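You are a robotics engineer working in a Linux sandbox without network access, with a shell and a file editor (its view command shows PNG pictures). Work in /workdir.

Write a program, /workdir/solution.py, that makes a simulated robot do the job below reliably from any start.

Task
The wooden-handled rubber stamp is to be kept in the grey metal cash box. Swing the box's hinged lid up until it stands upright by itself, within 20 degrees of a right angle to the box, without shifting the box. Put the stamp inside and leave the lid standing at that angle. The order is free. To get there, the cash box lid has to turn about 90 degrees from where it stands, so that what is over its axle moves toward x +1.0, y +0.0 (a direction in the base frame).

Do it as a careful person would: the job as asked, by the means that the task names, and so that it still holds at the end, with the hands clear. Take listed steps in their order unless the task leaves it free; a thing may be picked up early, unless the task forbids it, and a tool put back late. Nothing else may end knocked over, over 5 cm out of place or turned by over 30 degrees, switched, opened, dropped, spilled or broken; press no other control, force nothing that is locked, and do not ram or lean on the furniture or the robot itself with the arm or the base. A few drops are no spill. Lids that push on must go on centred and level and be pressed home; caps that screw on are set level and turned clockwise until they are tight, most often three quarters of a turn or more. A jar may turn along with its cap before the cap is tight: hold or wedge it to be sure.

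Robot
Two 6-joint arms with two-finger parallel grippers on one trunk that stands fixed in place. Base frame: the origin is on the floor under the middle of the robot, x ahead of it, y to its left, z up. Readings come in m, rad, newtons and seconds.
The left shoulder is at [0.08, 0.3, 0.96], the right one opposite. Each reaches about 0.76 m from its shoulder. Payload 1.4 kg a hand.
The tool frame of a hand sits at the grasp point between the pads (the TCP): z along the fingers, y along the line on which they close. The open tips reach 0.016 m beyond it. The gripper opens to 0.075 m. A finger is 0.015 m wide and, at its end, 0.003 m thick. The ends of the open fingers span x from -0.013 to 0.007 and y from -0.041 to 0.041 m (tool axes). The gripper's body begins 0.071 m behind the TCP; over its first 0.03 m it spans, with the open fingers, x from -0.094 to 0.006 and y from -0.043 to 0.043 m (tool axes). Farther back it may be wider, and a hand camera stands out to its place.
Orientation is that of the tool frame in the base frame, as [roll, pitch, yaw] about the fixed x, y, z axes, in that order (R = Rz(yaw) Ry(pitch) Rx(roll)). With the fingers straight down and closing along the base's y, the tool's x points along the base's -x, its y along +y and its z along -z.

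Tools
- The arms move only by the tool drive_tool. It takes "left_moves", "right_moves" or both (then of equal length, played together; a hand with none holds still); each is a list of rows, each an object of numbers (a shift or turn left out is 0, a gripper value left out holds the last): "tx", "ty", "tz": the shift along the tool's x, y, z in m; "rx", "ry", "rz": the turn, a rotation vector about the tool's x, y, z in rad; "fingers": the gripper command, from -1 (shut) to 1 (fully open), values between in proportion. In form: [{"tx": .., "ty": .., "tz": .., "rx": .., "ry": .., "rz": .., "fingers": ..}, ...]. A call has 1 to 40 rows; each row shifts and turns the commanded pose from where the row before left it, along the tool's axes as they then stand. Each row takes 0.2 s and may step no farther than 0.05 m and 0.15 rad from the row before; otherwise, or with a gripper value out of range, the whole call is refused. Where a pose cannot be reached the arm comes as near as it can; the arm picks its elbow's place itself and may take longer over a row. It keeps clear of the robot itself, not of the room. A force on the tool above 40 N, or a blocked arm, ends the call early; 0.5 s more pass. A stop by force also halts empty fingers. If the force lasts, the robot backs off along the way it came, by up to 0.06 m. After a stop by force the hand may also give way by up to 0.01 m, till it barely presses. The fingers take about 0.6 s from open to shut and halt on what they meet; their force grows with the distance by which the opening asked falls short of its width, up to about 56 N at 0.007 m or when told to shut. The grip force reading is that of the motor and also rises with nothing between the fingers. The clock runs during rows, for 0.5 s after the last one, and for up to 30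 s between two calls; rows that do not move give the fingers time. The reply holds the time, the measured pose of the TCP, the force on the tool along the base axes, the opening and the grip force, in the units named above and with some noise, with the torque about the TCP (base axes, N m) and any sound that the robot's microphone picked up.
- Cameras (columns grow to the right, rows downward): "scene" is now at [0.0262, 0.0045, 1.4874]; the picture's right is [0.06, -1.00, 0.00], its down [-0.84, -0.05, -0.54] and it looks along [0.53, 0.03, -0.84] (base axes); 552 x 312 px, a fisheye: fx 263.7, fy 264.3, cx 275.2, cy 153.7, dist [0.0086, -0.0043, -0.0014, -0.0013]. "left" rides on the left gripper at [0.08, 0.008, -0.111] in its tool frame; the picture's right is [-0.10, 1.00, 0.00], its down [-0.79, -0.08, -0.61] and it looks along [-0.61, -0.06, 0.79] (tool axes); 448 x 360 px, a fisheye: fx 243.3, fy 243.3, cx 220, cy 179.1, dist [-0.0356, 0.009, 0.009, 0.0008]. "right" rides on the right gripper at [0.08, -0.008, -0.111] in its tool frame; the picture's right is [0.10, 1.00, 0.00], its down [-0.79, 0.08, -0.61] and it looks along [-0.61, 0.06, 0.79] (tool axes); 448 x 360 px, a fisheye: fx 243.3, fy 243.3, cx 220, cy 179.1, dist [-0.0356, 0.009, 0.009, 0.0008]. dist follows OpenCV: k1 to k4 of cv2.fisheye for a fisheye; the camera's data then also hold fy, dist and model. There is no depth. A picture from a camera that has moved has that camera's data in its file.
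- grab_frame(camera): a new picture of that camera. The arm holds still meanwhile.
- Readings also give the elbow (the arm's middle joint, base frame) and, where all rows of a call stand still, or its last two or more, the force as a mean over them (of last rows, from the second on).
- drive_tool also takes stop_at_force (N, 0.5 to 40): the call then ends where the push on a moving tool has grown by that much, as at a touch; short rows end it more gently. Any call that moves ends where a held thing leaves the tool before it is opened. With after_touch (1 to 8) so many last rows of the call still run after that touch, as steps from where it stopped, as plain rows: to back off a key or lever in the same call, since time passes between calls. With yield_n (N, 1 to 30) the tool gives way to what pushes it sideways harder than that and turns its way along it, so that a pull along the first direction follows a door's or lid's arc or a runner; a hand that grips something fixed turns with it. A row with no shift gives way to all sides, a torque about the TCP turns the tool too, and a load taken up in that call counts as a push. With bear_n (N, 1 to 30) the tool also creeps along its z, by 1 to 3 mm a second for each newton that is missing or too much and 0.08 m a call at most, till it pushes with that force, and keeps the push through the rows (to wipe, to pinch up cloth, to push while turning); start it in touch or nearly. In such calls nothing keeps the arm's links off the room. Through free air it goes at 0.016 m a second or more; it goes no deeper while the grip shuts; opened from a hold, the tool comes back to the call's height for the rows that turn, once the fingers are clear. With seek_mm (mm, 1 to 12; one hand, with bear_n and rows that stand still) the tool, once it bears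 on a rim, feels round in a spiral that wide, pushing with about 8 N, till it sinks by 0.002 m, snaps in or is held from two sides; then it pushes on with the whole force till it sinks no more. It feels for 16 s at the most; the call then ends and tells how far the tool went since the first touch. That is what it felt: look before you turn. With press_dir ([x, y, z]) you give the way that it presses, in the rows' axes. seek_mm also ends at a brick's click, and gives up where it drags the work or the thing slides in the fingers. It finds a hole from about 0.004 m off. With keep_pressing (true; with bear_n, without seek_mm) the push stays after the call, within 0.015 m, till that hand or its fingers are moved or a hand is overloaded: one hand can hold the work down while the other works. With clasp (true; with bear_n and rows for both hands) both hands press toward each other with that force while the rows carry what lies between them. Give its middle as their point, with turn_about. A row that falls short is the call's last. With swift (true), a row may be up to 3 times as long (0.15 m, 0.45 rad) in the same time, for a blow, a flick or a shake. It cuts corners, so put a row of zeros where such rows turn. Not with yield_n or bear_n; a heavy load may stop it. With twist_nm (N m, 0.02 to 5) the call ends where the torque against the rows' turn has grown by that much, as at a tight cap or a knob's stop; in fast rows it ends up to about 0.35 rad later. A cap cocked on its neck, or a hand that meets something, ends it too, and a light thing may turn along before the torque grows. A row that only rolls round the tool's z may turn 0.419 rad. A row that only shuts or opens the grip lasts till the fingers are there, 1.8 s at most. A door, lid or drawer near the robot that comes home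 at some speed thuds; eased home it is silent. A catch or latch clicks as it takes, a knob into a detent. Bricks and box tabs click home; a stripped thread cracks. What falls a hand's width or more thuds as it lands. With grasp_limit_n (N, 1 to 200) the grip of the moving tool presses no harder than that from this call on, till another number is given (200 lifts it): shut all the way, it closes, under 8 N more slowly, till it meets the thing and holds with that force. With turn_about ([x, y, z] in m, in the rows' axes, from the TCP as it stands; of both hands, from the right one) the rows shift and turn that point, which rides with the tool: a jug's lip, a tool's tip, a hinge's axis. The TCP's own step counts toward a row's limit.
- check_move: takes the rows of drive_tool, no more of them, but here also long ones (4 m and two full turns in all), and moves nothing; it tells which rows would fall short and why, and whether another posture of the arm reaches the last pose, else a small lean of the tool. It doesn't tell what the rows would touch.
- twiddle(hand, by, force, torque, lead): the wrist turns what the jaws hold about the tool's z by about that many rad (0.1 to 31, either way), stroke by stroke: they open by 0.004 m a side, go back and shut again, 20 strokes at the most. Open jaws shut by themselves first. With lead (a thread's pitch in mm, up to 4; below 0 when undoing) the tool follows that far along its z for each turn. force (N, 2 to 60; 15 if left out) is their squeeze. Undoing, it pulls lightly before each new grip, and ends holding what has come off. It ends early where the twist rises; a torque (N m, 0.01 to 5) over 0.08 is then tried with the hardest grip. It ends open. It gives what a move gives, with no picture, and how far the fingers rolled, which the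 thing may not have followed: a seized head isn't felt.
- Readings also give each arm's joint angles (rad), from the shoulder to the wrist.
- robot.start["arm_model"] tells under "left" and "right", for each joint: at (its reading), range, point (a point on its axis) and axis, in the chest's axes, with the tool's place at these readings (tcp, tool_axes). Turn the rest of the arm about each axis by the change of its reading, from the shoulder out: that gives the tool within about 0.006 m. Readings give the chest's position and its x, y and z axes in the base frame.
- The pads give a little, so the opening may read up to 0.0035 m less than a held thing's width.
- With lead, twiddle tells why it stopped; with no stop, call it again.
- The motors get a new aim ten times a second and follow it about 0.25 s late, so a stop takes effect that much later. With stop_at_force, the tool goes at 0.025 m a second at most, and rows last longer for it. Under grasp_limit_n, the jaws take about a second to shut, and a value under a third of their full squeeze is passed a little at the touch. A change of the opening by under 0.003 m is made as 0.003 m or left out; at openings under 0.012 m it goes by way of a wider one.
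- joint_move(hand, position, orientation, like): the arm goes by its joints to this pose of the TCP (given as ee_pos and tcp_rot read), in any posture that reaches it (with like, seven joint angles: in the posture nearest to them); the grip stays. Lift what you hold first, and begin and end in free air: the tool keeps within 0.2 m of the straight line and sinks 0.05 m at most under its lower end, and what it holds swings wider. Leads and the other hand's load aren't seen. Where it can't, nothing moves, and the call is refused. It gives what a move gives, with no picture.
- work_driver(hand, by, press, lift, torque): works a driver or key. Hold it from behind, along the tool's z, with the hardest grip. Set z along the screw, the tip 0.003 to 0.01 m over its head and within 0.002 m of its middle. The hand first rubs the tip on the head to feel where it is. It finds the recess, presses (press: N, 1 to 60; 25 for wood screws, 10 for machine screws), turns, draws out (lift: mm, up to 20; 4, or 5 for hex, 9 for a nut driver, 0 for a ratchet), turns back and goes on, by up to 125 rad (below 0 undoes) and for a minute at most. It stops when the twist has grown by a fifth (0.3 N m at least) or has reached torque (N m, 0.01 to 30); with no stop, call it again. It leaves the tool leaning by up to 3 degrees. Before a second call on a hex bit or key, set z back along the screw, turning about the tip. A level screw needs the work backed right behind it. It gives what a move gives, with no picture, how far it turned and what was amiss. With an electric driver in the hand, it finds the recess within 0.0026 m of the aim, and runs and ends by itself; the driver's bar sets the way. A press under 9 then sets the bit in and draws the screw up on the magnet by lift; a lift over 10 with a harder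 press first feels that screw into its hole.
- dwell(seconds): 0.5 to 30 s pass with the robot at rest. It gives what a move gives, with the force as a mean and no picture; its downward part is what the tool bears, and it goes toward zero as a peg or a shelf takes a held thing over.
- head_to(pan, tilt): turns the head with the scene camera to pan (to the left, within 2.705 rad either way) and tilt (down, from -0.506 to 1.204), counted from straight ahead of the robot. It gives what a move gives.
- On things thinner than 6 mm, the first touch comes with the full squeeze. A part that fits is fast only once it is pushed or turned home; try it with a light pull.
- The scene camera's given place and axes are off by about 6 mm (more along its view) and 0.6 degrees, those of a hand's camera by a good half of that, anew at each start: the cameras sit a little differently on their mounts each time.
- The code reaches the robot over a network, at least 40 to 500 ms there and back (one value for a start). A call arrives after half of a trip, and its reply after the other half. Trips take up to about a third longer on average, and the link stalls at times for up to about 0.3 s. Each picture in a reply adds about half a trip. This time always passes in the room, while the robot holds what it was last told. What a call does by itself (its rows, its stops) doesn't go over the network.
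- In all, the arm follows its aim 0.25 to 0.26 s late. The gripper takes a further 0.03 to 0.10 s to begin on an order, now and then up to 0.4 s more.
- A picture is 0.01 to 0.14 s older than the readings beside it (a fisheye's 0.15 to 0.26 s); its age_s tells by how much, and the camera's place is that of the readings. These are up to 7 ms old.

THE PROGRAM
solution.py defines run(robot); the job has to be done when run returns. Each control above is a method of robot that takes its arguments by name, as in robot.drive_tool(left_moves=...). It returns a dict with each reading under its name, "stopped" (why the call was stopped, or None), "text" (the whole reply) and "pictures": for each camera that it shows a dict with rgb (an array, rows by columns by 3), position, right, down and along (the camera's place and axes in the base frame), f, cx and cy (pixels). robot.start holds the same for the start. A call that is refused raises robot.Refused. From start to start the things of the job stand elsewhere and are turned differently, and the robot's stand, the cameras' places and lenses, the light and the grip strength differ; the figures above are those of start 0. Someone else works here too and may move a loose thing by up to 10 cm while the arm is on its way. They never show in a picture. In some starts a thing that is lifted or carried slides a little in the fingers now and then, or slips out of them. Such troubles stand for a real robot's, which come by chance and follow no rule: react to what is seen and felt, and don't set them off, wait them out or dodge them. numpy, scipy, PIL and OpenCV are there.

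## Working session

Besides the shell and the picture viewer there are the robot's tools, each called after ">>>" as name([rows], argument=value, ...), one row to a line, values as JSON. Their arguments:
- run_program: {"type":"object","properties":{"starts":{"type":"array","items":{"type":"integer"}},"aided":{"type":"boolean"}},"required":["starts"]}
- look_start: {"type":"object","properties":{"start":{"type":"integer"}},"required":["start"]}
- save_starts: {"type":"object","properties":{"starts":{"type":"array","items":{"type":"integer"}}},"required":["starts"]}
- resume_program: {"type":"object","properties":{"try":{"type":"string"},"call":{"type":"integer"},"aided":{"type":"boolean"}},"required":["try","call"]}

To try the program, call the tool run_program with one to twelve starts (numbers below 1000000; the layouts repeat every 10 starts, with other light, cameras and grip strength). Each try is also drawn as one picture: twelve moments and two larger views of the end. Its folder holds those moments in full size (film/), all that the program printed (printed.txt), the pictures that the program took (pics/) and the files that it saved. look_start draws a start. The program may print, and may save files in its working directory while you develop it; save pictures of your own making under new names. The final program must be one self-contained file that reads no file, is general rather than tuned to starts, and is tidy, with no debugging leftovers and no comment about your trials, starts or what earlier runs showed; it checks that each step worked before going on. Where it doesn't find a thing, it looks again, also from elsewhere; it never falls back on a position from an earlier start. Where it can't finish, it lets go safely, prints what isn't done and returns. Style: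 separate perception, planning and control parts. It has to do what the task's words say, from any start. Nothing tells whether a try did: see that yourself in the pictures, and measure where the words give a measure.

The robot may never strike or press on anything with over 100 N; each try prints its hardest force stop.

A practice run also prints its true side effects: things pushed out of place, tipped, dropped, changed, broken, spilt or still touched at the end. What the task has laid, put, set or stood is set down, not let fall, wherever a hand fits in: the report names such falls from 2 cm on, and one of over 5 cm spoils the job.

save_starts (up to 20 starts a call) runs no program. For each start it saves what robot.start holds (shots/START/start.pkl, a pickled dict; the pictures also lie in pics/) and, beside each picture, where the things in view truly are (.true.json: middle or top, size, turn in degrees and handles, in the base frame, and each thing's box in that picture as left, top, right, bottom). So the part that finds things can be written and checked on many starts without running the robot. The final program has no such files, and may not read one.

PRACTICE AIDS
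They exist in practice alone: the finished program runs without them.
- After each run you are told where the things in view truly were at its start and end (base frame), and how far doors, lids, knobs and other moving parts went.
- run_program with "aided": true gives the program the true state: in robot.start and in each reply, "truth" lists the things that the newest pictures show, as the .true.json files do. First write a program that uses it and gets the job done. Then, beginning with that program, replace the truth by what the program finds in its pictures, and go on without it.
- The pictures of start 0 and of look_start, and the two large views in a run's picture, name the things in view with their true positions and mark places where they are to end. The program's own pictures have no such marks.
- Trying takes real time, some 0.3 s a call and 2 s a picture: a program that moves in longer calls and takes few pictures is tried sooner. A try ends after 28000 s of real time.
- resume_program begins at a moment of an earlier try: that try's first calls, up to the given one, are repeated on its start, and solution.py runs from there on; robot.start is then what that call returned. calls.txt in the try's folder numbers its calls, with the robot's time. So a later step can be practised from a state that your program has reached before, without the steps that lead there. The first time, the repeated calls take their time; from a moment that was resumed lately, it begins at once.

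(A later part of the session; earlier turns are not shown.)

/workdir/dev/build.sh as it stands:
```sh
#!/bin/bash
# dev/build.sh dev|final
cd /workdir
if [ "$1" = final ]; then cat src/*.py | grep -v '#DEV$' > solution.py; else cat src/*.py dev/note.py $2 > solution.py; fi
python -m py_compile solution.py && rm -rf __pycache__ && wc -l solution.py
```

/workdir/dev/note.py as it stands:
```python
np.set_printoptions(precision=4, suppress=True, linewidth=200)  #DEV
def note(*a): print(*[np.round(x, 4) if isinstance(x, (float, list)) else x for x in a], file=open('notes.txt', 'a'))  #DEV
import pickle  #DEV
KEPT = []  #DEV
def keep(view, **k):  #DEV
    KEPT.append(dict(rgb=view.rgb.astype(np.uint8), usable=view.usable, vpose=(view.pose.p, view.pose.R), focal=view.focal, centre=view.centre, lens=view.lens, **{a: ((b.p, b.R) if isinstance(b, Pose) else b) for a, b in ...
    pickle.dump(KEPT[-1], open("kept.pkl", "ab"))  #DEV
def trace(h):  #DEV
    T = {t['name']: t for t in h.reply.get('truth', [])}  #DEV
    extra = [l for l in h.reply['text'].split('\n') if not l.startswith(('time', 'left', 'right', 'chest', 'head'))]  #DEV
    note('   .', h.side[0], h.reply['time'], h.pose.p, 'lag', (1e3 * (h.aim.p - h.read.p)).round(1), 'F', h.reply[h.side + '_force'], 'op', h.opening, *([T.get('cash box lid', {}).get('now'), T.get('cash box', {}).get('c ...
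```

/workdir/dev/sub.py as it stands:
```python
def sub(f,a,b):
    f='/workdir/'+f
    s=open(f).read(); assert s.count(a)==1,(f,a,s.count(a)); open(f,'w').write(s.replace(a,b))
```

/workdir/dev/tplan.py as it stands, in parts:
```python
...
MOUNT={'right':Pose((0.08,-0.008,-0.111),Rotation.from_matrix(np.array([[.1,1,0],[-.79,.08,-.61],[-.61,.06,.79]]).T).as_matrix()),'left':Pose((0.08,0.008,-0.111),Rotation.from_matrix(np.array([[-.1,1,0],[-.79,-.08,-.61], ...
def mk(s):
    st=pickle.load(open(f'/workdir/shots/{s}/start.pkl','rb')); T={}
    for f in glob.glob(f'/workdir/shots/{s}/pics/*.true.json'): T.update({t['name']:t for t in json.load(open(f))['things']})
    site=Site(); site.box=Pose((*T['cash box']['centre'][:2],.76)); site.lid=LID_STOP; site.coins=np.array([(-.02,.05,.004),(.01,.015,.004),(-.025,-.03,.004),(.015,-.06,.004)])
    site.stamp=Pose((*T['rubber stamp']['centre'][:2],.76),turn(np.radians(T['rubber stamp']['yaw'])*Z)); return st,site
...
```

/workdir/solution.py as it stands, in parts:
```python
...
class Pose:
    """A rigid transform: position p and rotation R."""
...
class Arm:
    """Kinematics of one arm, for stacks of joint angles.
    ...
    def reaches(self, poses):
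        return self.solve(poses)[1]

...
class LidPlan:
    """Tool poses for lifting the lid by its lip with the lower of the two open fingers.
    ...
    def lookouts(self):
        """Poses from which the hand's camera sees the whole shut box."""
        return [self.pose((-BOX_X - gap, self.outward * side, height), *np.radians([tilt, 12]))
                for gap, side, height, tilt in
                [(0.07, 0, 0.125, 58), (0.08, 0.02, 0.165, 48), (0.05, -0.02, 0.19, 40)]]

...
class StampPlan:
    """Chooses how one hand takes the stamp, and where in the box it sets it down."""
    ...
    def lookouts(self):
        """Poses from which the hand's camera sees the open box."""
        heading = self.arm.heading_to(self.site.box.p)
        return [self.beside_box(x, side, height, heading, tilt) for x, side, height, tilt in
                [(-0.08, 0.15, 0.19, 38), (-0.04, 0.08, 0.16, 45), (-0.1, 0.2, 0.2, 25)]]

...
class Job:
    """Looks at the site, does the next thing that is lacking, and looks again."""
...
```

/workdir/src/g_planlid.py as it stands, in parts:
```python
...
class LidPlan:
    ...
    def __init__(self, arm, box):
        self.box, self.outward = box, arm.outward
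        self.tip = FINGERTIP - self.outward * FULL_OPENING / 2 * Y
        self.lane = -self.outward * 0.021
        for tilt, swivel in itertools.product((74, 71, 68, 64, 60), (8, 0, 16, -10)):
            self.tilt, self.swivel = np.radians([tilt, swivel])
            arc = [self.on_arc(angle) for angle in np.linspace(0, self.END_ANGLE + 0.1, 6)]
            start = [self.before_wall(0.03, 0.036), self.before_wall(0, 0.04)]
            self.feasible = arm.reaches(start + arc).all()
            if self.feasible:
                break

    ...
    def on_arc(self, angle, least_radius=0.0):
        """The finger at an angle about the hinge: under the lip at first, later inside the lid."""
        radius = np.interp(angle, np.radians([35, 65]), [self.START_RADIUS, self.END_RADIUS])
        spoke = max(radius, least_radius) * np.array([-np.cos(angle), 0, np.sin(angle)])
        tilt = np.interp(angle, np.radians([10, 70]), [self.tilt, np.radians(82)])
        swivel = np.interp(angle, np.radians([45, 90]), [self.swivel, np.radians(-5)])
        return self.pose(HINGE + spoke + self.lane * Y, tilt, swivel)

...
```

>>> run_program(starts=[120,1231,2342,3453,4564,5675,6786,7897,8908,9019,51233,77776])

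```text
start 120: the program ran to its end; ended at 153 s after 68 calls; force stops 0; side effects: none; picture: runs/018_start120/film.png
truly, at the start (base frame, m): cash box lid middle [0.598, 0.1, 0.836], turned to -0.0 degrees (shut 0.0, open 105.0); rubber stamp middle [0.695, -0.129, 0.799], turned -28.0 degrees; cash box middle [0.6, 0.1, 0.786], turned -90.0 degrees; job card middle [0.795, 0.45, 0.76], turned -90.0 degrees
truly, at the end (base frame, m): cash box lid middle [0.73, 0.1, 0.894], turned to 105.0 degrees (shut 0.0, open 105.0); rubber stamp middle [0.596, 0.094, 0.803], turned -31.0 degrees; cash box middle [0.6, 0.1, 0.786], turned -90.0 degrees; coin middle [0.58, 0.15, 0.765], turned -90.0 degrees; coin middle [0.61, 0.115, 0.765], turned -50.0 degrees; coin middle [0.575, 0.07, 0.765], turned -10.0 degrees
truly, parts that move: cash box lid turns from 0 (shut) to 105 (open) degrees: -0 at the start, -0 to 105 on the way, 105 at the end; tweezers leg turns from 0 (shut) to 5 (open) degrees: -0 at the start, -0 to -0 on the way, -0 at the end; holder clamp knob turns from 0 (shut) to 5400 (open) degrees: 0 at the start, 0 to 0 on the way, 0 at the end
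Done: the stamp is in the box and the lid stands at 105 degrees.

start 1231: the program ran to its end; ended at 171 s after 67 calls; force stops 0; side effects: none; picture: runs/018_start1231/film.png
truly, at the start (base frame, m): cash box lid middle [0.598, 0.15, 0.836], turned to -0.0 degrees (shut 0.0, open 105.0); rubber stamp middle [0.65, -0.163, 0.799], turned -25.0 degrees; cash box middle [0.6, 0.15, 0.786], turned -90.0 degrees
truly, at the end (base frame, m): cash box lid middle [0.73, 0.15, 0.894], turned to 105.0 degrees (shut 0.0, open 105.0); rubber stamp middle [0.569, 0.148, 0.803], turned 1.0 degrees; cash box middle [0.6, 0.15, 0.786], turned -90.0 degrees; coin middle [0.58, 0.2, 0.765], turned -90.0 degrees; coin middle [0.575, 0.12, 0.765], turned -10.0 degrees; coin middle [0.61, 0.165, 0.765], turned -50.0 degrees; coin middle [0.615, 0.09, 0.765], turned 30.0 degrees
truly, parts that move: cash box lid turns from 0 (shut) to 105 (open) degrees: -0 at the start, -0 to 105 on the way, 105 at the end; tweezers leg turns from 0 (shut) to 5 (open) degrees: -0 at the start, -0 to -0 on the way, -0 at the end; holder jaw slides from 0 (shut) to 45 (open) mm: 0 at the start, 0 to 0 on the way, 0 at the end
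Done: the stamp is in the box and the lid stands at 105 degrees.

start 2342: the program ran to its end; ended at 180 s after 66 calls; force stops 0; side effects: none; picture: runs/018_start2342/film.png
truly, at the start (base frame, m): cash box lid middle [0.498, 0.15, 0.836], turned to -0.0 degrees (shut 0.0, open 105.0); rubber stamp middle [0.549, -0.115, 0.799], turned -176.0 degrees; cash box middle [0.5, 0.15, 0.786], turned -90.0 degrees; phone main board middle [0.74, 0.26, 0.761], turned -78.0 degrees; job card middle [0.695, 0.5, 0.76], turned -90.0 degrees; screen cleaning sponge middle [0.8, 0.39, 0.77]
truly, at the end (base frame, m): cash box lid middle [0.63, 0.15, 0.894], turned to 105.0 degrees (shut 0.0, open 105.0); rubber stamp middle [0.501, 0.109, 0.804], turned -152.0 degrees; cash box middle [0.5, 0.15, 0.786], turned -90.0 degrees; coin middle [0.48, 0.2, 0.765], turned -90.0 degrees; coin middle [0.51, 0.165, 0.765], turned -50.0 degrees; coin middle [0.479, 0.124, 0.765], turned -10.0 degrees; coin middle [0.515, 0.09, 0.765], turned 30.0 degrees
truly, parts that move: cash box lid turns from 0 (shut) to 105 (open) degrees: -0 at the start, -0 to 105 on the way, 105 at the end; tweezers leg turns from 0 (shut) to 5 (open) degrees: -0 at the start, -0 to -0 on the way, -0 at the end; holder clamp knob turns from 0 (shut) to 5400 (open) degrees: 0 at the start, 0 to 0 on the way, 0 at the end
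Done: the stamp is in the box and the lid stands at 105 degrees.

start 3453: the program ran to its end; ended at 175 s after 67 calls; force stops 0; side effects: none; picture: runs/018_start3453/film.png
truly, at the start (base frame, m): cash box lid middle [0.598, 0.15, 0.836], turned to -0.0 degrees (shut 0.0, open 105.0); rubber stamp middle [0.711, -0.085, 0.799], turned 19.0 degrees; cash box middle [0.6, 0.15, 0.786], turned -90.0 degrees
truly, at the end (base frame, m): cash box lid middle [0.73, 0.15, 0.894], turned to 105.0 degrees (shut 0.0, open 105.0); rubber stamp middle [0.598, 0.103, 0.804], turned 54.0 degrees; cash box middle [0.6, 0.15, 0.786], turned -90.0 degrees; coin middle [0.58, 0.2, 0.765], turned -90.0 degrees; coin middle [0.578, 0.122, 0.765], turned -10.0 degrees; coin middle [0.61, 0.165, 0.765], turned -50.0 degrees
truly, parts that move: cash box lid turns from 0 (shut) to 105 (open) degrees: -0 at the start, -0 to 105 on the way, 105 at the end; tweezers leg turns from 0 (shut) to 5 (open) degrees: -0 at the start, -0 to -0 on the way, -0 at the end; holder clamp knob turns from 0 (shut) to 5400 (open) degrees: 0 at the start, 0 to 0 on the way, 0 at the end
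Done: the stamp is in the box and the lid stands at 105 degrees.

start 4564: the program ran to its end; ended at 151 s after 69 calls; force stops 0; side effects: none; picture: runs/018_start4564/film.png
truly, at the start (base frame, m): cash box lid middle [0.598, 0.1, 0.836], turned to -0.0 degrees (shut 0.0, open 105.0); rubber stamp middle [0.657, -0.175, 0.799], turned 105.0 degrees; cash box middle [0.6, 0.1, 0.786], turned -90.0 degrees; job card middle [0.795, 0.45, 0.76], turned -90.0 degrees
truly, at the end (base frame, m): cash box lid middle [0.73, 0.1, 0.894], turned to 105.0 degrees (shut 0.0, open 105.0); rubber stamp middle [0.593, 0.098, 0.803], turned 130.0 degrees; cash box middle [0.6, 0.1, 0.786], turned -90.0 degrees; coin middle [0.58, 0.15, 0.765], turned -90.0 degrees; coin middle [0.575, 0.07, 0.765], turned -10.0 degrees; coin middle [0.611, 0.116, 0.765], turned -50.0 degrees
truly, parts that move: cash box lid turns from 0 (shut) to 105 (open) degrees: -0 at the start, -0 to 105 on the way, 105 at the end; tweezers leg turns from 0 (shut) to 5 (open) degrees: -0 at the start, -0 to -0 on the way, -0 at the end
Done: the stamp is in the box and the lid stands at 105 degrees.

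start 5675: the program ran to its end; ended at 156 s after 69 calls; force stops 0; side effects: none; picture: runs/018_start5675/film.png
truly, at the start (base frame, m): cash box lid middle [0.598, 0.15, 0.836], turned to -0.0 degrees (shut 0.0, open 105.0); rubber stamp middle [0.664, -0.042, 0.799], turned 86.0 degrees; cash box middle [0.6, 0.15, 0.786], turned -90.0 degrees
truly, at the end (base frame, m): cash box lid middle [0.73, 0.15, 0.894], turned to 105.0 degrees (shut 0.0, open 105.0); rubber stamp middle [0.562, 0.163, 0.803], turned 103.0 degrees; cash box middle [0.6, 0.15, 0.786], turned -90.0 degrees; coin middle [0.58, 0.2, 0.765], turned -90.0 degrees; coin middle [0.575, 0.12, 0.765], turned -10.0 degrees; coin middle [0.61, 0.165, 0.765], turned -50.0 degrees
truly, parts that move: cash box lid turns from 0 (shut) to 105 (open) degrees: -0 at the start, -0 to 105 on the way, 105 at the end; tweezers leg turns from 0 (shut) to 5 (open) degrees: -0 at the start, -0 to -0 on the way, -0 at the end
Done: the stamp is in the box and the lid stands at 105 degrees.

start 6786: the program ran to its end; ended at 172 s after 67 calls; force stops 0; side effects: none; picture: runs/018_start6786/film.png
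truly, at the start (base frame, m): cash box lid middle [0.548, 0.05, 0.836], turned to -0.0 degrees (shut 0.0, open 105.0); rubber stamp middle [0.71, -0.196, 0.799], turned -79.0 degrees; cash box middle [0.55, 0.05, 0.786], turned -90.0 degrees; job card middle [0.745, 0.4, 0.76], turned -90.0 degrees; phone main board middle [0.79, 0.16, 0.761], turned -78.0 degrees
truly, at the end (base frame, m): cash box lid middle [0.68, 0.05, 0.894], turned to 105.0 degrees (shut 0.0, open 105.0); rubber stamp middle [0.54, 0.048, 0.803], turned -53.0 degrees; cash box middle [0.55, 0.05, 0.786], turned -90.0 degrees; coin middle [0.53, 0.1, 0.765], turned -90.0 degrees; coin middle [0.56, 0.065, 0.765], turned -50.0 degrees; coin middle [0.525, 0.02, 0.765], turned -10.0 degrees
truly, parts that move: cash box lid turns from 0 (shut) to 105 (open) degrees: -0 at the start, -0 to 105 on the way, 105 at the end; tweezers leg turns from 0 (shut) to 5 (open) degrees: -0 at the start, -0 to -0 on the way, -0 at the end; holder jaw slides from 0 (shut) to 45 (open) mm: 0 at the start, 0 to 0 on the way, 0 at the end; holder clamp knob turns from 0 (shut) to 5400 (open) degrees: 0 at the start, 0 to 0 on the way, 0 at the end
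Done: the stamp is in the box and the lid stands at 105 degrees.

start 7897: the program ran to its end; ended at 160 s after 68 calls; force stops 0; side effects: none; picture: runs/018_start7897/film.png
truly, at the start (base frame, m): cash box lid middle [0.598, 0.1, 0.836], turned to -0.0 degrees (shut 0.0, open 105.0); rubber stamp middle [0.682, -0.16, 0.799], turned 177.0 degrees; cash box middle [0.6, 0.1, 0.786], turned -90.0 degrees; job card middle [0.795, 0.45, 0.76], turned -90.0 degrees
truly, at the end (base frame, m): cash box lid middle [0.73, 0.1, 0.894], turned to 105.0 degrees (shut 0.0, open 105.0); rubber stamp middle [0.6, 0.057, 0.804], turned -136.0 degrees; cash box middle [0.6, 0.1, 0.786], turned -90.0 degrees; coin middle [0.58, 0.15, 0.765], turned -90.0 degrees; coin middle [0.61, 0.115, 0.765], turned -50.0 degrees; coin middle [0.576, 0.07, 0.765], turned -10.0 degrees
truly, parts that move: cash box lid turns from 0 (shut) to 105 (open) degrees: -0 at the start, -0 to 105 on the way, 105 at the end; tweezers leg turns from 0 (shut) to 5 (open) degrees: -0 at the start, -0 to -0 on the way, -0 at the end
Done: the stamp is in the box and the lid stands at 105 degrees.

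start 8908: the program ran to its end; ended at 153 s after 67 calls; force stops 0; side effects: none; picture: runs/018_start8908/film.png
truly, at the start (base frame, m): cash box lid middle [0.548, 0.05, 0.836], turned to -0.0 degrees (shut 0.0, open 105.0); rubber stamp middle [0.601, -0.148, 0.799], turned 138.0 degrees; cash box middle [0.55, 0.05, 0.786], turned -90.0 degrees; job card middle [0.745, 0.4, 0.76], turned -90.0 degrees; phone main board middle [0.79, 0.16, 0.761], turned -78.0 degrees
truly, at the end (base frame, m): cash box lid middle [0.68, 0.05, 0.894], turned to 105.0 degrees (shut 0.0, open 105.0); rubber stamp middle [0.536, 0.05, 0.803], turned 145.0 degrees; cash box middle [0.55, 0.05, 0.786], turned -90.0 degrees; coin middle [0.53, 0.1, 0.765], turned -90.0 degrees; coin middle [0.56, 0.065, 0.765], turned -50.0 degrees; coin middle [0.525, 0.02, 0.765], turned -10.0 degrees
truly, parts that move: cash box lid turns from 0 (shut) to 105 (open) degrees: -0 at the start, -0 to 105 on the way, 105 at the end; tweezers leg turns from 0 (shut) to 5 (open) degrees: -0 at the start, -0 to -0 on the way, -0 at the end
Done: the stamp is in the box and the lid stands at 105 degrees.

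start 9019: the program ran to its end; ended at 180 s after 67 calls; force stops 0; side effects: none; picture: runs/018_start9019/film.png
truly, at the start (base frame, m): cash box lid middle [0.548, 0.1, 0.836], turned to -0.0 degrees (shut 0.0, open 105.0); rubber stamp middle [0.679, -0.085, 0.799], turned -78.0 degrees; cash box middle [0.55, 0.1, 0.786], turned -90.0 degrees; job card middle [0.745, 0.45, 0.76], turned -90.0 degrees; phone main board middle [0.79, 0.21, 0.761], turned -78.0 degrees
truly, at the end (base frame, m): cash box lid middle [0.68, 0.1, 0.894], turned to 105.0 degrees (shut 0.0, open 105.0); rubber stamp middle [0.516, 0.113, 0.803], turned -69.0 degrees; cash box middle [0.55, 0.1, 0.786], turned -90.0 degrees; coin middle [0.53, 0.15, 0.765], turned -90.0 degrees; coin middle [0.56, 0.115, 0.765], turned -50.0 degrees; coin middle [0.525, 0.07, 0.765], turned -10.0 degrees; coin middle [0.565, 0.04, 0.765], turned 30.0 degrees
truly, parts that move: cash box lid turns from 0 (shut) to 105 (open) degrees: -0 at the start, -0 to 105 on the way, 105 at the end; tweezers leg turns from 0 (shut) to 5 (open) degrees: -0 at the start, -0 to -0 on the way, -0 at the end
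Done: the stamp is in the box and the lid stands at 105 degrees.

start 51233: the program ran to its end; ended at 177 s after 67 calls; force stops 0; side effects: none; picture: runs/018_start51233/film.png
truly, at the start (base frame, m): cash box lid middle [0.598, 0.15, 0.836], turned to -0.0 degrees (shut 0.0, open 105.0); rubber stamp middle [0.711, -0.085, 0.799], turned 19.0 degrees; cash box middle [0.6, 0.15, 0.786], turned -90.0 degrees
truly, at the end (base frame, m): cash box lid middle [0.731, 0.15, 0.894], turned to 105.0 degrees (shut 0.0, open 105.0); rubber stamp middle [0.6, 0.105, 0.804], turned 53.0 degrees; cash box middle [0.601, 0.15, 0.786], turned -90.0 degrees; coin middle [0.581, 0.2, 0.765], turned -90.0 degrees; coin middle [0.58, 0.123, 0.765], turned -10.0 degrees; coin middle [0.611, 0.165, 0.765], turned -50.0 degrees; coin middle [0.616, 0.09, 0.765], turned 30.0 degrees
truly, parts that move: cash box lid turns from 0 (shut) to 105 (open) degrees: -0 at the start, -0 to 105 on the way, 105 at the end; tweezers leg turns from 0 (shut) to 5 (open) degrees: -0 at the start, -0 to -0 on the way, -0 at the end
Done: the stamp is in the box and the lid stands at 105 degrees.

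start 77776: the program ran to its end; ended at 150 s after 67 calls; force stops 0; side effects: none; picture: runs/018_start77776/film.png
truly, at the start (base frame, m): cash box lid middle [0.548, 0.05, 0.836], turned to -0.0 degrees (shut 0.0, open 105.0); rubber stamp middle [0.71, -0.196, 0.799], turned -79.0 degrees; cash box middle [0.55, 0.05, 0.786], turned -90.0 degrees; job card middle [0.745, 0.4, 0.76], turned -90.0 degrees; phone main board middle [0.79, 0.16, 0.761], turned -78.0 degrees
truly, at the end (base frame, m): cash box lid middle [0.68, 0.05, 0.894], turned to 105.0 degrees (shut 0.0, open 105.0); rubber stamp middle [0.526, 0.068, 0.803], turned -54.0 degrees; cash box middle [0.55, 0.05, 0.786], turned -90.0 degrees; coin middle [0.532, 0.102, 0.765], turned -89.0 degrees; coin middle [0.56, 0.065, 0.765], turned -50.0 degrees; coin middle [0.525, 0.02, 0.765], turned -10.0 degrees
truly, parts that move: cash box lid turns from 0 (shut) to 105 (open) degrees: -0 at the start, -0 to 105 on the way, 105 at the end; tweezers leg turns from 0 (shut) to 5 (open) degrees: -0 at the start, -0 to -0 on the way, -0 at the end; holder clamp knob turns from 0 (shut) to 5400 (open) degrees: 0 at the start, 0 to 0 on the way, 0 at the end; holder jaw slides from 0 (shut) to 45 (open) mm: 0 at the start, 0 to 0 on the way, 0 at the end
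Done: the stamp is in the box and the lid stands at 105 degrees.
```

```bash
cd /workdir && cp solution.py dev/final_018.py && cat > dev/tgrid.py <<'E'
src=open('/workdir/dev/tplan.py').read().split("if __name__")[0]; exec(src)
st,site=mk(0); arm=Arm(st,'left'); r=Arm(st,'right')
for x in (0.4,0.45,0.5,0.55,0.6,0.65,0.7):
    row=[]
    for y in (0,0.05,0.1,0.15,0.2,0.3):
        site.box=Pose((x,y,.76)); P=LidPlan(arm,site.box)
        row.append(f"{int(P.feasible)}/{np.degrees(P.tilt):.0f}/{''.join(map(str,arm.reaches(P.lookouts()).astype(int)))}/{''.join(map(str,r.reaches(StampPlan(r,site,MOUNT['right']).lookouts()).astype(int)))}")
    print(x,row)
E
python dev/tgrid.py; cat > dev/hook_right.py <<'E'
Job.nearest_hands = lambda self, thing: self.hands[::-1]
E
dev/build.sh dev dev/hook_right.py
```

```text
0.4 ['1/74/111/111', '1/74/111/111', '1/74/111/111', '1/74/111/111', '1/74/111/111', '0/60/111/111']
0.45 ['1/74/111/111', '1/74/111/111', '1/74/111/111', '1/74/111/111', '1/74/111/111', '1/64/111/111']
0.5 ['1/74/111/111', '1/74/111/111', '1/74/111/111', '1/74/111/111', '1/74/111/111', '1/71/111/101']
0.55 ['1/74/111/111', '1/74/111/111', '1/74/111/111', '1/74/111/111', '1/74/111/111', '1/74/111/000']
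0.6 ['1/74/111/111', '1/74/111/111', '1/74/111/111', '1/74/111/111', '1/74/111/101', '1/74/111/000']
0.65 ['0/60/110/111', '0/60/111/111', '1/74/111/111', '1/74/111/100', '1/74/111/000', '1/74/111/000']
0.7 ['0/60/110/110', '0/60/110/100', '0/60/111/000', '0/60/111/000', '1/74/111/000', '1/74/111/000']
1652 solution.py
```

>>> run_program(starts=[76,78,79], aided=true)

```text
start 76: the program ran to its end; ended at 158 s after 69 calls; force stops 0; side effects: none; picture: runs/019_start76/film.png
truly, at the start (base frame, m): cash box lid middle [0.548, 0.05, 0.836], turned to -0.0 degrees (shut 0.0, open 105.0); rubber stamp middle [0.71, -0.196, 0.799], turned -79.0 degrees; cash box middle [0.55, 0.05, 0.786], turned -90.0 degrees; job card middle [0.745, 0.4, 0.76], turned -90.0 degrees; phone main board middle [0.79, 0.16, 0.761], turned -78.0 degrees
truly, at the end (base frame, m): cash box lid middle [0.681, 0.05, 0.894], turned to 105.0 degrees (shut 0.0, open 105.0); rubber stamp middle [0.524, 0.069, 0.804], turned -53.0 degrees; cash box middle [0.551, 0.05, 0.786], turned -90.0 degrees; coin middle [0.525, 0.02, 0.765], turned -10.0 degrees; coin middle [0.565, -0.01, 0.765], turned 30.0 degrees; job card middle [0.745, 0.4, 0.76], turned -90.0 degrees
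truly, parts that move: cash box lid turns from 0 (shut) to 105 (open) degrees: -0 at the start, -0 to 105 on the way, 105 at the end; tweezers leg turns from 0 (shut) to 5 (open) degrees: -0 at the start, -0 to -0 on the way, -0 at the end; holder jaw slides from 0 (shut) to 45 (open) mm: 0 at the start, 0 to 0 on the way, 0 at the end; holder clamp knob turns from 0 (shut) to 5400 (open) degrees: 0 at the start, 0 to 0 on the way, 0 at the end
Done: the stamp is in the box and the lid stands at 105 degrees.

start 78: the program ran to its end; ended at 142 s after 67 calls; force stops 0; side effects: none; picture: runs/019_start78/film.png
truly, at the start (base frame, m): cash box lid middle [0.548, 0.05, 0.836], turned to -0.0 degrees (shut 0.0, open 105.0); rubber stamp middle [0.601, -0.148, 0.799], turned 138.0 degrees; cash box middle [0.55, 0.05, 0.786], turned -90.0 degrees; job card middle [0.745, 0.4, 0.76], turned -90.0 degrees; phone main board middle [0.79, 0.16, 0.761], turned -78.0 degrees
truly, at the end (base frame, m): cash box lid middle [0.68, 0.05, 0.894], turned to 105.0 degrees (shut 0.0, open 105.0); rubber stamp middle [0.532, 0.051, 0.803], turned 145.0 degrees; cash box middle [0.55, 0.05, 0.786], turned -90.0 degrees; coin middle [0.53, 0.1, 0.765], turned -90.0 degrees; coin middle [0.525, 0.02, 0.765], turned -10.0 degrees; coin middle [0.565, -0.01, 0.765], turned 30.0 degrees; job card middle [0.745, 0.4, 0.76], turned -90.0 degrees; phone main board middle [0.79, 0.16, 0.761], turned -78.0 degrees
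truly, parts that move: cash box lid turns from 0 (shut) to 105 (open) degrees: -0 at the start, -0 to 105 on the way, 105 at the end; heating plate knob turns from 0 (shut) to 120 (open) degrees: 0 at the start, 0 to 0 on the way, 0 at the end; tweezers leg turns from 0 (shut) to 5 (open) degrees: -0 at the start, -0 to -0 on the way, -0 at the end
Done: the stamp is in the box and the lid stands at 105 degrees.

start 79: the program ran to its end; ended at 176 s after 69 calls; force stops 0; side effects: none; picture: runs/019_start79/film.png
truly, at the start (base frame, m): cash box lid middle [0.548, 0.1, 0.836], turned to -0.0 degrees (shut 0.0, open 105.0); rubber stamp middle [0.679, -0.085, 0.799], turned -78.0 degrees; cash box middle [0.55, 0.1, 0.786], turned -90.0 degrees; job card middle [0.745, 0.45, 0.76], turned -90.0 degrees; phone main board middle [0.79, 0.21, 0.761], turned -78.0 degrees
truly, at the end (base frame, m): cash box lid middle [0.68, 0.1, 0.894], turned to 105.0 degrees (shut 0.0, open 105.0); rubber stamp middle [0.537, 0.104, 0.804], turned -69.0 degrees; cash box middle [0.55, 0.1, 0.786], turned -90.0 degrees; coin middle [0.53, 0.15, 0.765], turned -90.0 degrees; coin middle [0.56, 0.115, 0.765], turned -50.0 degrees; coin middle [0.525, 0.07, 0.765], turned -10.0 degrees; coin middle [0.565, 0.04, 0.765], turned 30.0 degrees
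truly, parts that move: cash box lid turns from 0 (shut) to 105 (open) degrees: -0 at the start, -0 to 105 on the way, 105 at the end; tweezers leg turns from 0 (shut) to 5 (open) degrees: -0 at the start, -0 to -0 on the way, -0 at the end
Done: the stamp is in the box and the lid stands at 105 degrees.
```

```bash
cd /workdir && cp dev/final_018.py solution.py && cp src/g_planlid.py /tmp/g.bak && cat > /tmp/e.py <<'E'
exec(open('dev/sub.py').read())
sub('src/g_planlid.py','''(8, 0, 16, -10)''','''(8, 0, 16, -10, -16)''')
sub('src/g_planlid.py','''        swivel = np.interp(angle, np.radians([45, 90]), [self.swivel, np.radians(-5)])
''','''        last_swivel = min(self.swivel, np.radians(-5))
        swivel = np.interp(angle, np.radians([45, 90]), [self.swivel, last_swivel])
''')
E
python /tmp/e.py; sed -i 's|{np.degrees(P.tilt):.0f}|{np.degrees(P.tilt):.0f},{np.degrees(P.swivel):.0f}|; s|(0,0.05,0.1,0.15,0.2,0.3)|(-.1,-.05,0,0.05,0.1,0.15,0.2)|; s|(0.4,0.45,0.5,0.55,0.6,0.65,0.7)|(0.55,0.6,0.65,0.7)|' dev/tgrid.py; python dev/tgrid.py
```

```text
0.55 ['1/74,-16/110/111', '1/74,8/110/111', '1/74,8/111/111', '1/74,8/111/111', '1/74,8/111/111', '1/74,8/111/111', '1/74,8/111/111']
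0.6 ['0/60,-16/110/111', '1/74,-16/110/111', '1/74,8/111/111', '1/74,8/111/111', '1/74,8/111/111', '1/74,8/111/111', '1/74,8/111/101']
0.65 ['0/60,-16/000/111', '0/60,-16/110/111', '0/60,-16/110/111', '1/74,-10/111/111', '1/74,8/111/111', '1/74,8/111/100', '1/74,8/111/000']
0.7 ['0/60,-16/000/110', '0/60,-16/100/110', '0/60,-16/110/110', '0/60,-16/110/100', '0/60,-16/111/000', '1/74,-10/111/000', '1/74,8/111/000']
```

```bash
cd /workdir && dev/build.sh dev dev/hook_right.py
```

```text
1653 solution.py
```

>>> run_program(starts=[89,99], aided=true)

```text
start 89: the program ran to its end; ended at 170 s after 71 calls; force stops 0; side effects: none; picture: runs/020_start89/film.png
truly, at the start (base frame, m): cash box lid middle [0.548, 0.1, 0.836], turned to -0.0 degrees (shut 0.0, open 105.0); rubber stamp middle [0.679, -0.085, 0.799], turned -78.0 degrees; cash box middle [0.55, 0.1, 0.786], turned -90.0 degrees; job card middle [0.745, 0.45, 0.76], turned -90.0 degrees; phone main board middle [0.79, 0.21, 0.761], turned -78.0 degrees
truly, at the end (base frame, m): cash box lid middle [0.68, 0.1, 0.894], turned to 105.0 degrees (shut 0.0, open 105.0); rubber stamp middle [0.518, 0.114, 0.803], turned -70.0 degrees; cash box middle [0.55, 0.1, 0.786], turned -90.0 degrees; coin middle [0.56, 0.115, 0.765], turned -50.0 degrees; coin middle [0.525, 0.07, 0.765], turned -10.0 degrees; coin middle [0.565, 0.04, 0.765], turned 30.0 degrees; job card middle [0.745, 0.45, 0.76], turned -90.0 degrees; phone main board middle [0.79, 0.21, 0.761], turned -78.0 degrees
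truly, parts that move: cash box lid turns from 0 (shut) to 105 (open) degrees: -0 at the start, -0 to 105 on the way, 105 at the end; tweezers leg turns from 0 (shut) to 5 (open) degrees: -0 at the start, -0 to -0 on the way, -0 at the end
Done: the stamp is in the box and the lid stands at 105 degrees.

start 99: the program ran to its end; ended at 152 s after 70 calls; force stops 0; side effects: none; picture: runs/020_start99/film.png
truly, at the start (base frame, m): cash box lid middle [0.548, 0.1, 0.836], turned to -0.0 degrees (shut 0.0, open 105.0); rubber stamp middle [0.679, -0.085, 0.799], turned -78.0 degrees; cash box middle [0.55, 0.1, 0.786], turned -90.0 degrees; job card middle [0.745, 0.45, 0.76], turned -90.0 degrees; phone main board middle [0.79, 0.21, 0.761], turned -78.0 degrees
truly, at the end (base frame, m): cash box lid middle [0.68, 0.1, 0.894], turned to 105.0 degrees (shut 0.0, open 105.0); rubber stamp middle [0.51, 0.112, 0.803], turned -73.0 degrees; cash box middle [0.55, 0.1, 0.786], turned -90.0 degrees; coin middle [0.56, 0.115, 0.765], turned -50.0 degrees; coin middle [0.525, 0.07, 0.765], turned -10.0 degrees; coin middle [0.565, 0.04, 0.765], turned 30.0 degrees; job card middle [0.745, 0.45, 0.76], turned -90.0 degrees; phone main board middle [0.79, 0.21, 0.761], turned -78.0 degrees
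truly, parts that move: cash box lid turns from 0 (shut) to 105 (open) degrees: -0 at the start, -0 to 105 on the way, 105 at the end; heating plate knob turns from 0 (shut) to 120 (open) degrees: 0 at the start, 0 to 0 on the way, 0 at the end; tweezers leg turns from 0 (shut) to 5 (open) degrees: -0 at the start, -0 to -0 on the way, -0 at the end
Done: the stamp is in the box and the lid stands at 105 degrees.
```

```bash
cd /workdir && for s in 89 99; do grep -c "   \. l" runs/020_start$s/notes.txt; done; dev/build.sh final; awk 'length>100' solution.py; grep -n -i -E "note\(|keep\(|trace\(|debug|truth|open\(|pickle|trial|#DEV" solution.py; ls src; sed -n 1,22p solution.py; grep -n "^ *#" solution.py | grep -v "====" | cut -c1-130
```

```text
0
0
1617 solution.py
a_geometry.py
b_shapes.py
c_fit.py
d_box.py
e_stamp.py
f_plan.py
g_planlid.py
h_planstamp.py
j_control.py
k_job.py
import collections
import copy
import functools
import itertools
import typing

import cv2
import numpy as np
from scipy import ndimage
from scipy.optimize import least_squares
from scipy.spatial.transform import Rotation

# =============================================================================
# Geometry
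# =============================================================================

X, Y, Z = np.eye(3)


def unit(v):
    v = np.asarray(v, float)
    return v / (np.linalg.norm(v, axis=-1, keepdims=True) + 1e-12)
14:# Geometry
85:# Shapes of the things and of the hand (metres)
105:# Box frame: origin under its middle on the table, x toward the hinge, z up.
121:# Stamp frame: origin under its middle, x along the block, z up the handle, the label toward -y.
125:# The turned handle is a row of balls.
132:# What points up when it rests: on its rubber, on a long side, or on an end and the knob.
153:# Tool frame: the end of a finger's inner face when the jaws are shut, and the middle of the pads.
229:# Perception: pictures, and fitting edge models to them
480:# Perception: the box, its lid and the hand's own fingers
551:# The part of the table that the arms can serve: least and greatest x and y.
612:# Perception: the stamp and the coins, by their warm colour
775:# Planning: reach and ways through free air
897:# Planning: the lid
966:# Planning: taking the stamp and setting it down
1134:# Control: the head and one hand
1317:# Control: the steps of the job
```

>>> run_program(starts=[310450,428761,590312,647893,701234,815675,923456,137897,264508,389019,444445,999993])

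```text
start 310450: the program ran to its end; ended at 157 s after 68 calls; force stops 0; side effects: none; picture: runs/021_start310450/film.png
truly, at the start (base frame, m): cash box lid middle [0.598, 0.1, 0.836], turned to -0.0 degrees (shut 0.0, open 105.0); rubber stamp middle [0.695, -0.129, 0.799], turned -28.0 degrees; cash box middle [0.6, 0.1, 0.786], turned -90.0 degrees; job card middle [0.795, 0.45, 0.76], turned -90.0 degrees
truly, at the end (base frame, m): cash box lid middle [0.73, 0.1, 0.894], turned to 105.0 degrees (shut 0.0, open 105.0); rubber stamp middle [0.587, 0.096, 0.803], turned -30.0 degrees; cash box middle [0.6, 0.1, 0.786], turned -90.0 degrees; coin middle [0.58, 0.15, 0.765], turned -90.0 degrees; coin middle [0.61, 0.115, 0.765], turned -50.0 degrees; coin middle [0.575, 0.07, 0.765], turned -10.0 degrees
truly, parts that move: cash box lid turns from 0 (shut) to 105 (open) degrees: -0 at the start, -0 to 105 on the way, 105 at the end; tweezers leg turns from 0 (shut) to 5 (open) degrees: -0 at the start, -0 to -0 on the way, -0 at the end; holder clamp knob turns from 0 (shut) to 5400 (open) degrees: 0 at the start, 0 to 0 on the way, 0 at the end
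Done: the stamp is in the box and the lid stands at 105 degrees.

start 428761: the program ran to its end; ended at 157 s after 67 calls; force stops 0; side effects: none; picture: runs/021_start428761/film.png
truly, at the start (base frame, m): cash box lid middle [0.598, 0.15, 0.836], turned to -0.0 degrees (shut 0.0, open 105.0); rubber stamp middle [0.65, -0.163, 0.799], turned -25.0 degrees; cash box middle [0.6, 0.15, 0.786], turned -90.0 degrees
truly, at the end (base frame, m): cash box lid middle [0.73, 0.15, 0.894], turned to 105.0 degrees (shut 0.0, open 105.0); rubber stamp middle [0.577, 0.098, 0.805], turned 0.0 degrees; cash box middle [0.6, 0.15, 0.786], turned -90.0 degrees; coin middle [0.58, 0.2, 0.765], turned -90.0 degrees; coin middle [0.575, 0.12, 0.765], turned -10.0 degrees; coin middle [0.61, 0.165, 0.765], turned -50.0 degrees; coin middle [0.615, 0.09, 0.765], turned 30.0 degrees
truly, parts that move: cash box lid turns from 0 (shut) to 105 (open) degrees: -0 at the start, -0 to 105 on the way, 105 at the end; tweezers leg turns from 0 (shut) to 5 (open) degrees: -0 at the start, -0 to -0 on the way, -0 at the end; holder jaw slides from 0 (shut) to 45 (open) mm: 0 at the start, 0 to 0 on the way, 0 at the end
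Done: the stamp is in the box and the lid stands at 105 degrees.

start 590312: the program ran to its end; ended at 170 s after 66 calls; force stops 0; side effects: none; picture: runs/021_start590312/film.png
truly, at the start (base frame, m): cash box lid middle [0.498, 0.15, 0.836], turned to -0.0 degrees (shut 0.0, open 105.0); rubber stamp middle [0.549, -0.115, 0.799], turned -176.0 degrees; cash box middle [0.5, 0.15, 0.786], turned -90.0 degrees; phone main board middle [0.74, 0.26, 0.761], turned -78.0 degrees; job card middle [0.695, 0.5, 0.76], turned -90.0 degrees; screen cleaning sponge middle [0.8, 0.39, 0.77]
truly, at the end (base frame, m): cash box lid middle [0.63, 0.15, 0.894], turned to 105.0 degrees (shut 0.0, open 105.0); rubber stamp middle [0.467, 0.148, 0.803], turned -161.0 degrees; cash box middle [0.5, 0.15, 0.786], turned -90.0 degrees; coin middle [0.48, 0.2, 0.765], turned -90.0 degrees; coin middle [0.51, 0.165, 0.765], turned -50.0 degrees; coin middle [0.475, 0.12, 0.765], turned -10.0 degrees; coin middle [0.515, 0.09, 0.765], turned 30.0 degrees
truly, parts that move: cash box lid turns from 0 (shut) to 105 (open) degrees: -0 at the start, -0 to 105 on the way, 105 at the end; tweezers leg turns from 0 (shut) to 5 (open) degrees: -0 at the start, -0 to -0 on the way, -0 at the end; holder clamp knob turns from 0 (shut) to 5400 (open) degrees: 0 at the start, 0 to 0 on the way, 0 at the end
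Done: the stamp is in the box and the lid stands at 105 degrees.

start 647893: the program ran to its end; ended at 165 s after 67 calls; force stops 0; side effects: none; picture: runs/021_start647893/film.png
truly, at the start (base frame, m): cash box lid middle [0.598, 0.15, 0.836], turned to -0.0 degrees (shut 0.0, open 105.0); rubber stamp middle [0.711, -0.085, 0.799], turned 19.0 degrees; cash box middle [0.6, 0.15, 0.786], turned -90.0 degrees
truly, at the end (base frame, m): cash box lid middle [0.731, 0.15, 0.894], turned to 105.0 degrees (shut 0.0, open 105.0); rubber stamp middle [0.588, 0.097, 0.805], turned 41.0 degrees; cash box middle [0.6, 0.15, 0.786], turned -90.0 degrees; coin middle [0.58, 0.2, 0.765], turned -90.0 degrees; coin middle [0.576, 0.12, 0.765], turned -10.0 degrees; coin middle [0.61, 0.165, 0.765], turned -50.0 degrees
truly, parts that move: cash box lid turns from 0 (shut) to 105 (open) degrees: -0 at the start, -0 to 105 on the way, 105 at the end; tweezers leg turns from 0 (shut) to 5 (open) degrees: -0 at the start, -0 to -0 on the way, -0 at the end; holder clamp knob turns from 0 (shut) to 5400 (open) degrees: 0 at the start, 0 to 0 on the way, 0 at the end
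Done: the stamp is in the box and the lid stands at 105 degrees.

start 701234: the program ran to its end; ended at 156 s after 71 calls; force stops 0; side effects: none; picture: runs/021_start701234/film.png
truly, at the start (base frame, m): cash box lid middle [0.598, 0.1, 0.836], turned to -0.0 degrees (shut 0.0, open 105.0); rubber stamp middle [0.657, -0.175, 0.799], turned 105.0 degrees; cash box middle [0.6, 0.1, 0.786], turned -90.0 degrees; job card middle [0.795, 0.45, 0.76], turned -90.0 degrees
truly, at the end (base frame, m): cash box lid middle [0.731, 0.1, 0.894], turned to 105.0 degrees (shut 0.0, open 105.0); rubber stamp middle [0.572, 0.12, 0.803], turned 118.0 degrees; cash box middle [0.601, 0.1, 0.786], turned -90.0 degrees; coin middle [0.583, 0.152, 0.765], turned -92.0 degrees; coin middle [0.611, 0.115, 0.765], turned -50.0 degrees; coin middle [0.576, 0.07, 0.765], turned -10.0 degrees
truly, parts that move: cash box lid turns from 0 (shut) to 105 (open) degrees: -0 at the start, -0 to 105 on the way, 105 at the end; tweezers leg turns from 0 (shut) to 5 (open) degrees: -0 at the start, -0 to -0 on the way, -0 at the end
Done: the stamp is in the box and the lid stands at 105 degrees.

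start 815675: the program ran to its end; ended at 155 s after 68 calls; force stops 0; side effects: none; picture: runs/021_start815675/film.png
truly, at the start (base frame, m): cash box lid middle [0.598, 0.15, 0.836], turned to -0.0 degrees (shut 0.0, open 105.0); rubber stamp middle [0.664, -0.042, 0.799], turned 86.0 degrees; cash box middle [0.6, 0.15, 0.786], turned -90.0 degrees
truly, at the end (base frame, m): cash box lid middle [0.73, 0.15, 0.894], turned to 105.0 degrees (shut 0.0, open 105.0); rubber stamp middle [0.563, 0.163, 0.803], turned 103.0 degrees; cash box middle [0.6, 0.15, 0.786], turned -90.0 degrees; coin middle [0.58, 0.2, 0.765], turned -90.0 degrees; coin middle [0.575, 0.12, 0.765], turned -10.0 degrees; coin middle [0.61, 0.165, 0.765], turned -50.0 degrees; coin middle [0.615, 0.09, 0.765], turned 30.0 degrees
truly, parts that move: cash box lid turns from 0 (shut) to 105 (open) degrees: -0 at the start, -0 to 105 on the way, 105 at the end; tweezers leg turns from 0 (shut) to 5 (open) degrees: -0 at the start, -0 to -0 on the way, -0 at the end
Done: the stamp is in the box and the lid stands at 105 degrees.

start 923456: the program ran to its end; ended at 175 s after 66 calls; force stops 0; side effects: none; picture: runs/021_start923456/film.png
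truly, at the start (base frame, m): cash box lid middle [0.548, 0.05, 0.836], turned to -0.0 degrees (shut 0.0, open 105.0); rubber stamp middle [0.71, -0.196, 0.799], turned -79.0 degrees; cash box middle [0.55, 0.05, 0.786], turned -90.0 degrees; job card middle [0.745, 0.4, 0.76], turned -90.0 degrees; phone main board middle [0.79, 0.16, 0.761], turned -78.0 degrees
truly, at the end (base frame, m): cash box lid middle [0.68, 0.05, 0.894], turned to 105.0 degrees (shut 0.0, open 105.0); rubber stamp middle [0.538, 0.047, 0.803], turned -53.0 degrees; cash box middle [0.55, 0.05, 0.786], turned -90.0 degrees; coin middle [0.53, 0.1, 0.765], turned -90.0 degrees; coin middle [0.56, 0.065, 0.765], turned -50.0 degrees; coin middle [0.525, 0.02, 0.765], turned -10.0 degrees
truly, parts that move: cash box lid turns from 0 (shut) to 105 (open) degrees: -0 at the start, -0 to 105 on the way, 105 at the end; tweezers leg turns from 0 (shut) to 5 (open) degrees: -0 at the start, -0 to -0 on the way, -0 at the end; holder jaw slides from 0 (shut) to 45 (open) mm: 0 at the start, 0 to 0 on the way, 0 at the end; holder clamp knob turns from 0 (shut) to 5400 (open) degrees: 0 at the start, 0 to 0 on the way, 0 at the end
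Done: the stamp is in the box and the lid stands at 105 degrees.

start 137897: the program ran to its end; ended at 146 s after 68 calls; force stops 0; side effects: none; picture: runs/021_start137897/film.png
truly, at the start (base frame, m): cash box lid middle [0.598, 0.1, 0.836], turned to -0.0 degrees (shut 0.0, open 105.0); rubber stamp middle [0.682, -0.16, 0.799], turned 177.0 degrees; cash box middle [0.6, 0.1, 0.786], turned -90.0 degrees; job card middle [0.795, 0.45, 0.76], turned -90.0 degrees
truly, at the end (base frame, m): cash box lid middle [0.73, 0.1, 0.894], turned to 105.0 degrees (shut 0.0, open 105.0); rubber stamp middle [0.598, 0.057, 0.804], turned -147.0 degrees; cash box middle [0.6, 0.1, 0.786], turned -90.0 degrees; coin middle [0.58, 0.15, 0.765], turned -90.0 degrees; coin middle [0.61, 0.115, 0.765], turned -50.0 degrees; coin middle [0.575, 0.07, 0.765], turned -10.0 degrees
truly, parts that move: cash box lid turns from 0 (shut) to 105 (open) degrees: -0 at the start, -0 to 105 on the way, 105 at the end; tweezers leg turns from 0 (shut) to 5 (open) degrees: -0 at the start, -0 to -0 on the way, -0 at the end; holder clamp knob turns from 0 (shut) to 5400 (open) degrees: 0 at the start, 0 to 0 on the way, 0 at the end
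Done: the stamp is in the box and the lid stands at 105 degrees.

start 264508: the program ran to its end; ended at 172 s after 67 calls; force stops 0; side effects: none; picture: runs/021_start264508/film.png
truly, at the start (base frame, m): cash box lid middle [0.548, 0.05, 0.836], turned to -0.0 degrees (shut 0.0, open 105.0); rubber stamp middle [0.601, -0.148, 0.799], turned 138.0 degrees; cash box middle [0.55, 0.05, 0.786], turned -90.0 degrees; job card middle [0.745, 0.4, 0.76], turned -90.0 degrees; phone main board middle [0.79, 0.16, 0.761], turned -78.0 degrees
truly, at the end (base frame, m): cash box lid middle [0.68, 0.05, 0.894], turned to 105.0 degrees (shut 0.0, open 105.0); rubber stamp middle [0.537, 0.05, 0.803], turned 146.0 degrees; cash box middle [0.55, 0.05, 0.786], turned -90.0 degrees; coin middle [0.53, 0.1, 0.765], turned -90.0 degrees; coin middle [0.56, 0.065, 0.765], turned -50.0 degrees; coin middle [0.525, 0.02, 0.765], turned -10.0 degrees
truly, parts that move: cash box lid turns from 0 (shut) to 105 (open) degrees: -0 at the start, -0 to 105 on the way, 105 at the end; tweezers leg turns from 0 (shut) to 5 (open) degrees: -0 at the start, -0 to -0 on the way, -0 at the end
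Done: the stamp is in the box and the lid stands at 105 degrees.

start 389019: the program ran to its end; ended at 164 s after 65 calls; force stops 0; side effects: none; picture: runs/021_start389019/film.png
truly, at the start (base frame, m): cash box lid middle [0.548, 0.1, 0.836], turned to -0.0 degrees (shut 0.0, open 105.0); rubber stamp middle [0.679, -0.085, 0.799], turned -78.0 degrees; cash box middle [0.55, 0.1, 0.786], turned -90.0 degrees; job card middle [0.745, 0.45, 0.76], turned -90.0 degrees; phone main board middle [0.79, 0.21, 0.761], turned -78.0 degrees
truly, at the end (base frame, m): cash box lid middle [0.68, 0.1, 0.894], turned to 105.0 degrees (shut 0.0, open 105.0); rubber stamp middle [0.517, 0.113, 0.803], turned -69.0 degrees; cash box middle [0.55, 0.1, 0.786], turned -90.0 degrees; coin middle [0.531, 0.15, 0.765], turned -90.0 degrees; coin middle [0.56, 0.115, 0.765], turned -50.0 degrees; coin middle [0.525, 0.07, 0.765], turned -10.0 degrees; coin middle [0.565, 0.04, 0.765], turned 30.0 degrees
truly, parts that move: cash box lid turns from 0 (shut) to 105 (open) degrees: -0 at the start, -0 to 105 on the way, 105 at the end; tweezers leg turns from 0 (shut) to 5 (open) degrees: -0 at the start, -0 to -0 on the way, -0 at the end
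Done: the stamp is in the box and the lid stands at 105 degrees.

start 444445: the program ran to its end; ended at 171 s after 67 calls; force stops 0; side effects: none; picture: runs/021_start444445/film.png
truly, at the start (base frame, m): cash box lid middle [0.598, 0.15, 0.836], turned to -0.0 degrees (shut 0.0, open 105.0); rubber stamp middle [0.664, -0.042, 0.799], turned 86.0 degrees; cash box middle [0.6, 0.15, 0.786], turned -90.0 degrees
truly, at the end (base frame, m): cash box lid middle [0.73, 0.15, 0.894], turned to 105.0 degrees (shut 0.0, open 105.0); rubber stamp middle [0.559, 0.163, 0.803], turned 103.0 degrees; cash box middle [0.6, 0.15, 0.786], turned -90.0 degrees; coin middle [0.58, 0.2, 0.765], turned -90.0 degrees; coin middle [0.575, 0.12, 0.765], turned -10.0 degrees; coin middle [0.61, 0.165, 0.765], turned -50.0 degrees; coin middle [0.615, 0.09, 0.765], turned 30.0 degrees
truly, parts that move: cash box lid turns from 0 (shut) to 105 (open) degrees: -0 at the start, -0 to 105 on the way, 105 at the end; tweezers leg turns from 0 (shut) to 5 (open) degrees: -0 at the start, -0 to -0 on the way, -0 at the end
Done: the stamp is in the box and the lid stands at 105 degrees.

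start 999993: the program ran to its end; ended at 152 s after 71 calls; force stops 0; side effects: none; picture: runs/021_start999993/film.png
truly, at the start (base frame, m): cash box lid middle [0.598, 0.15, 0.836], turned to -0.0 degrees (shut 0.0, open 105.0); rubber stamp middle [0.711, -0.085, 0.799], turned 19.0 degrees; cash box middle [0.6, 0.15, 0.786], turned -90.0 degrees
truly, at the end (base frame, m): cash box lid middle [0.73, 0.15, 0.894], turned to 105.0 degrees (shut 0.0, open 105.0); rubber stamp middle [0.597, 0.102, 0.804], turned 53.0 degrees; cash box middle [0.6, 0.15, 0.786], turned -90.0 degrees; coin middle [0.58, 0.2, 0.765], turned -90.0 degrees; coin middle [0.576, 0.12, 0.765], turned -10.0 degrees; coin middle [0.61, 0.165, 0.765], turned -50.0 degrees
truly, parts that move: cash box lid turns from 0 (shut) to 105 (open) degrees: -0 at the start, -0 to 105 on the way, 105 at the end; tweezers leg turns from 0 (shut) to 5 (open) degrees: -0 at the start, -0 to -0 on the way, -0 at the end
Done: the stamp is in the box and the lid stands at 105 degrees.
```

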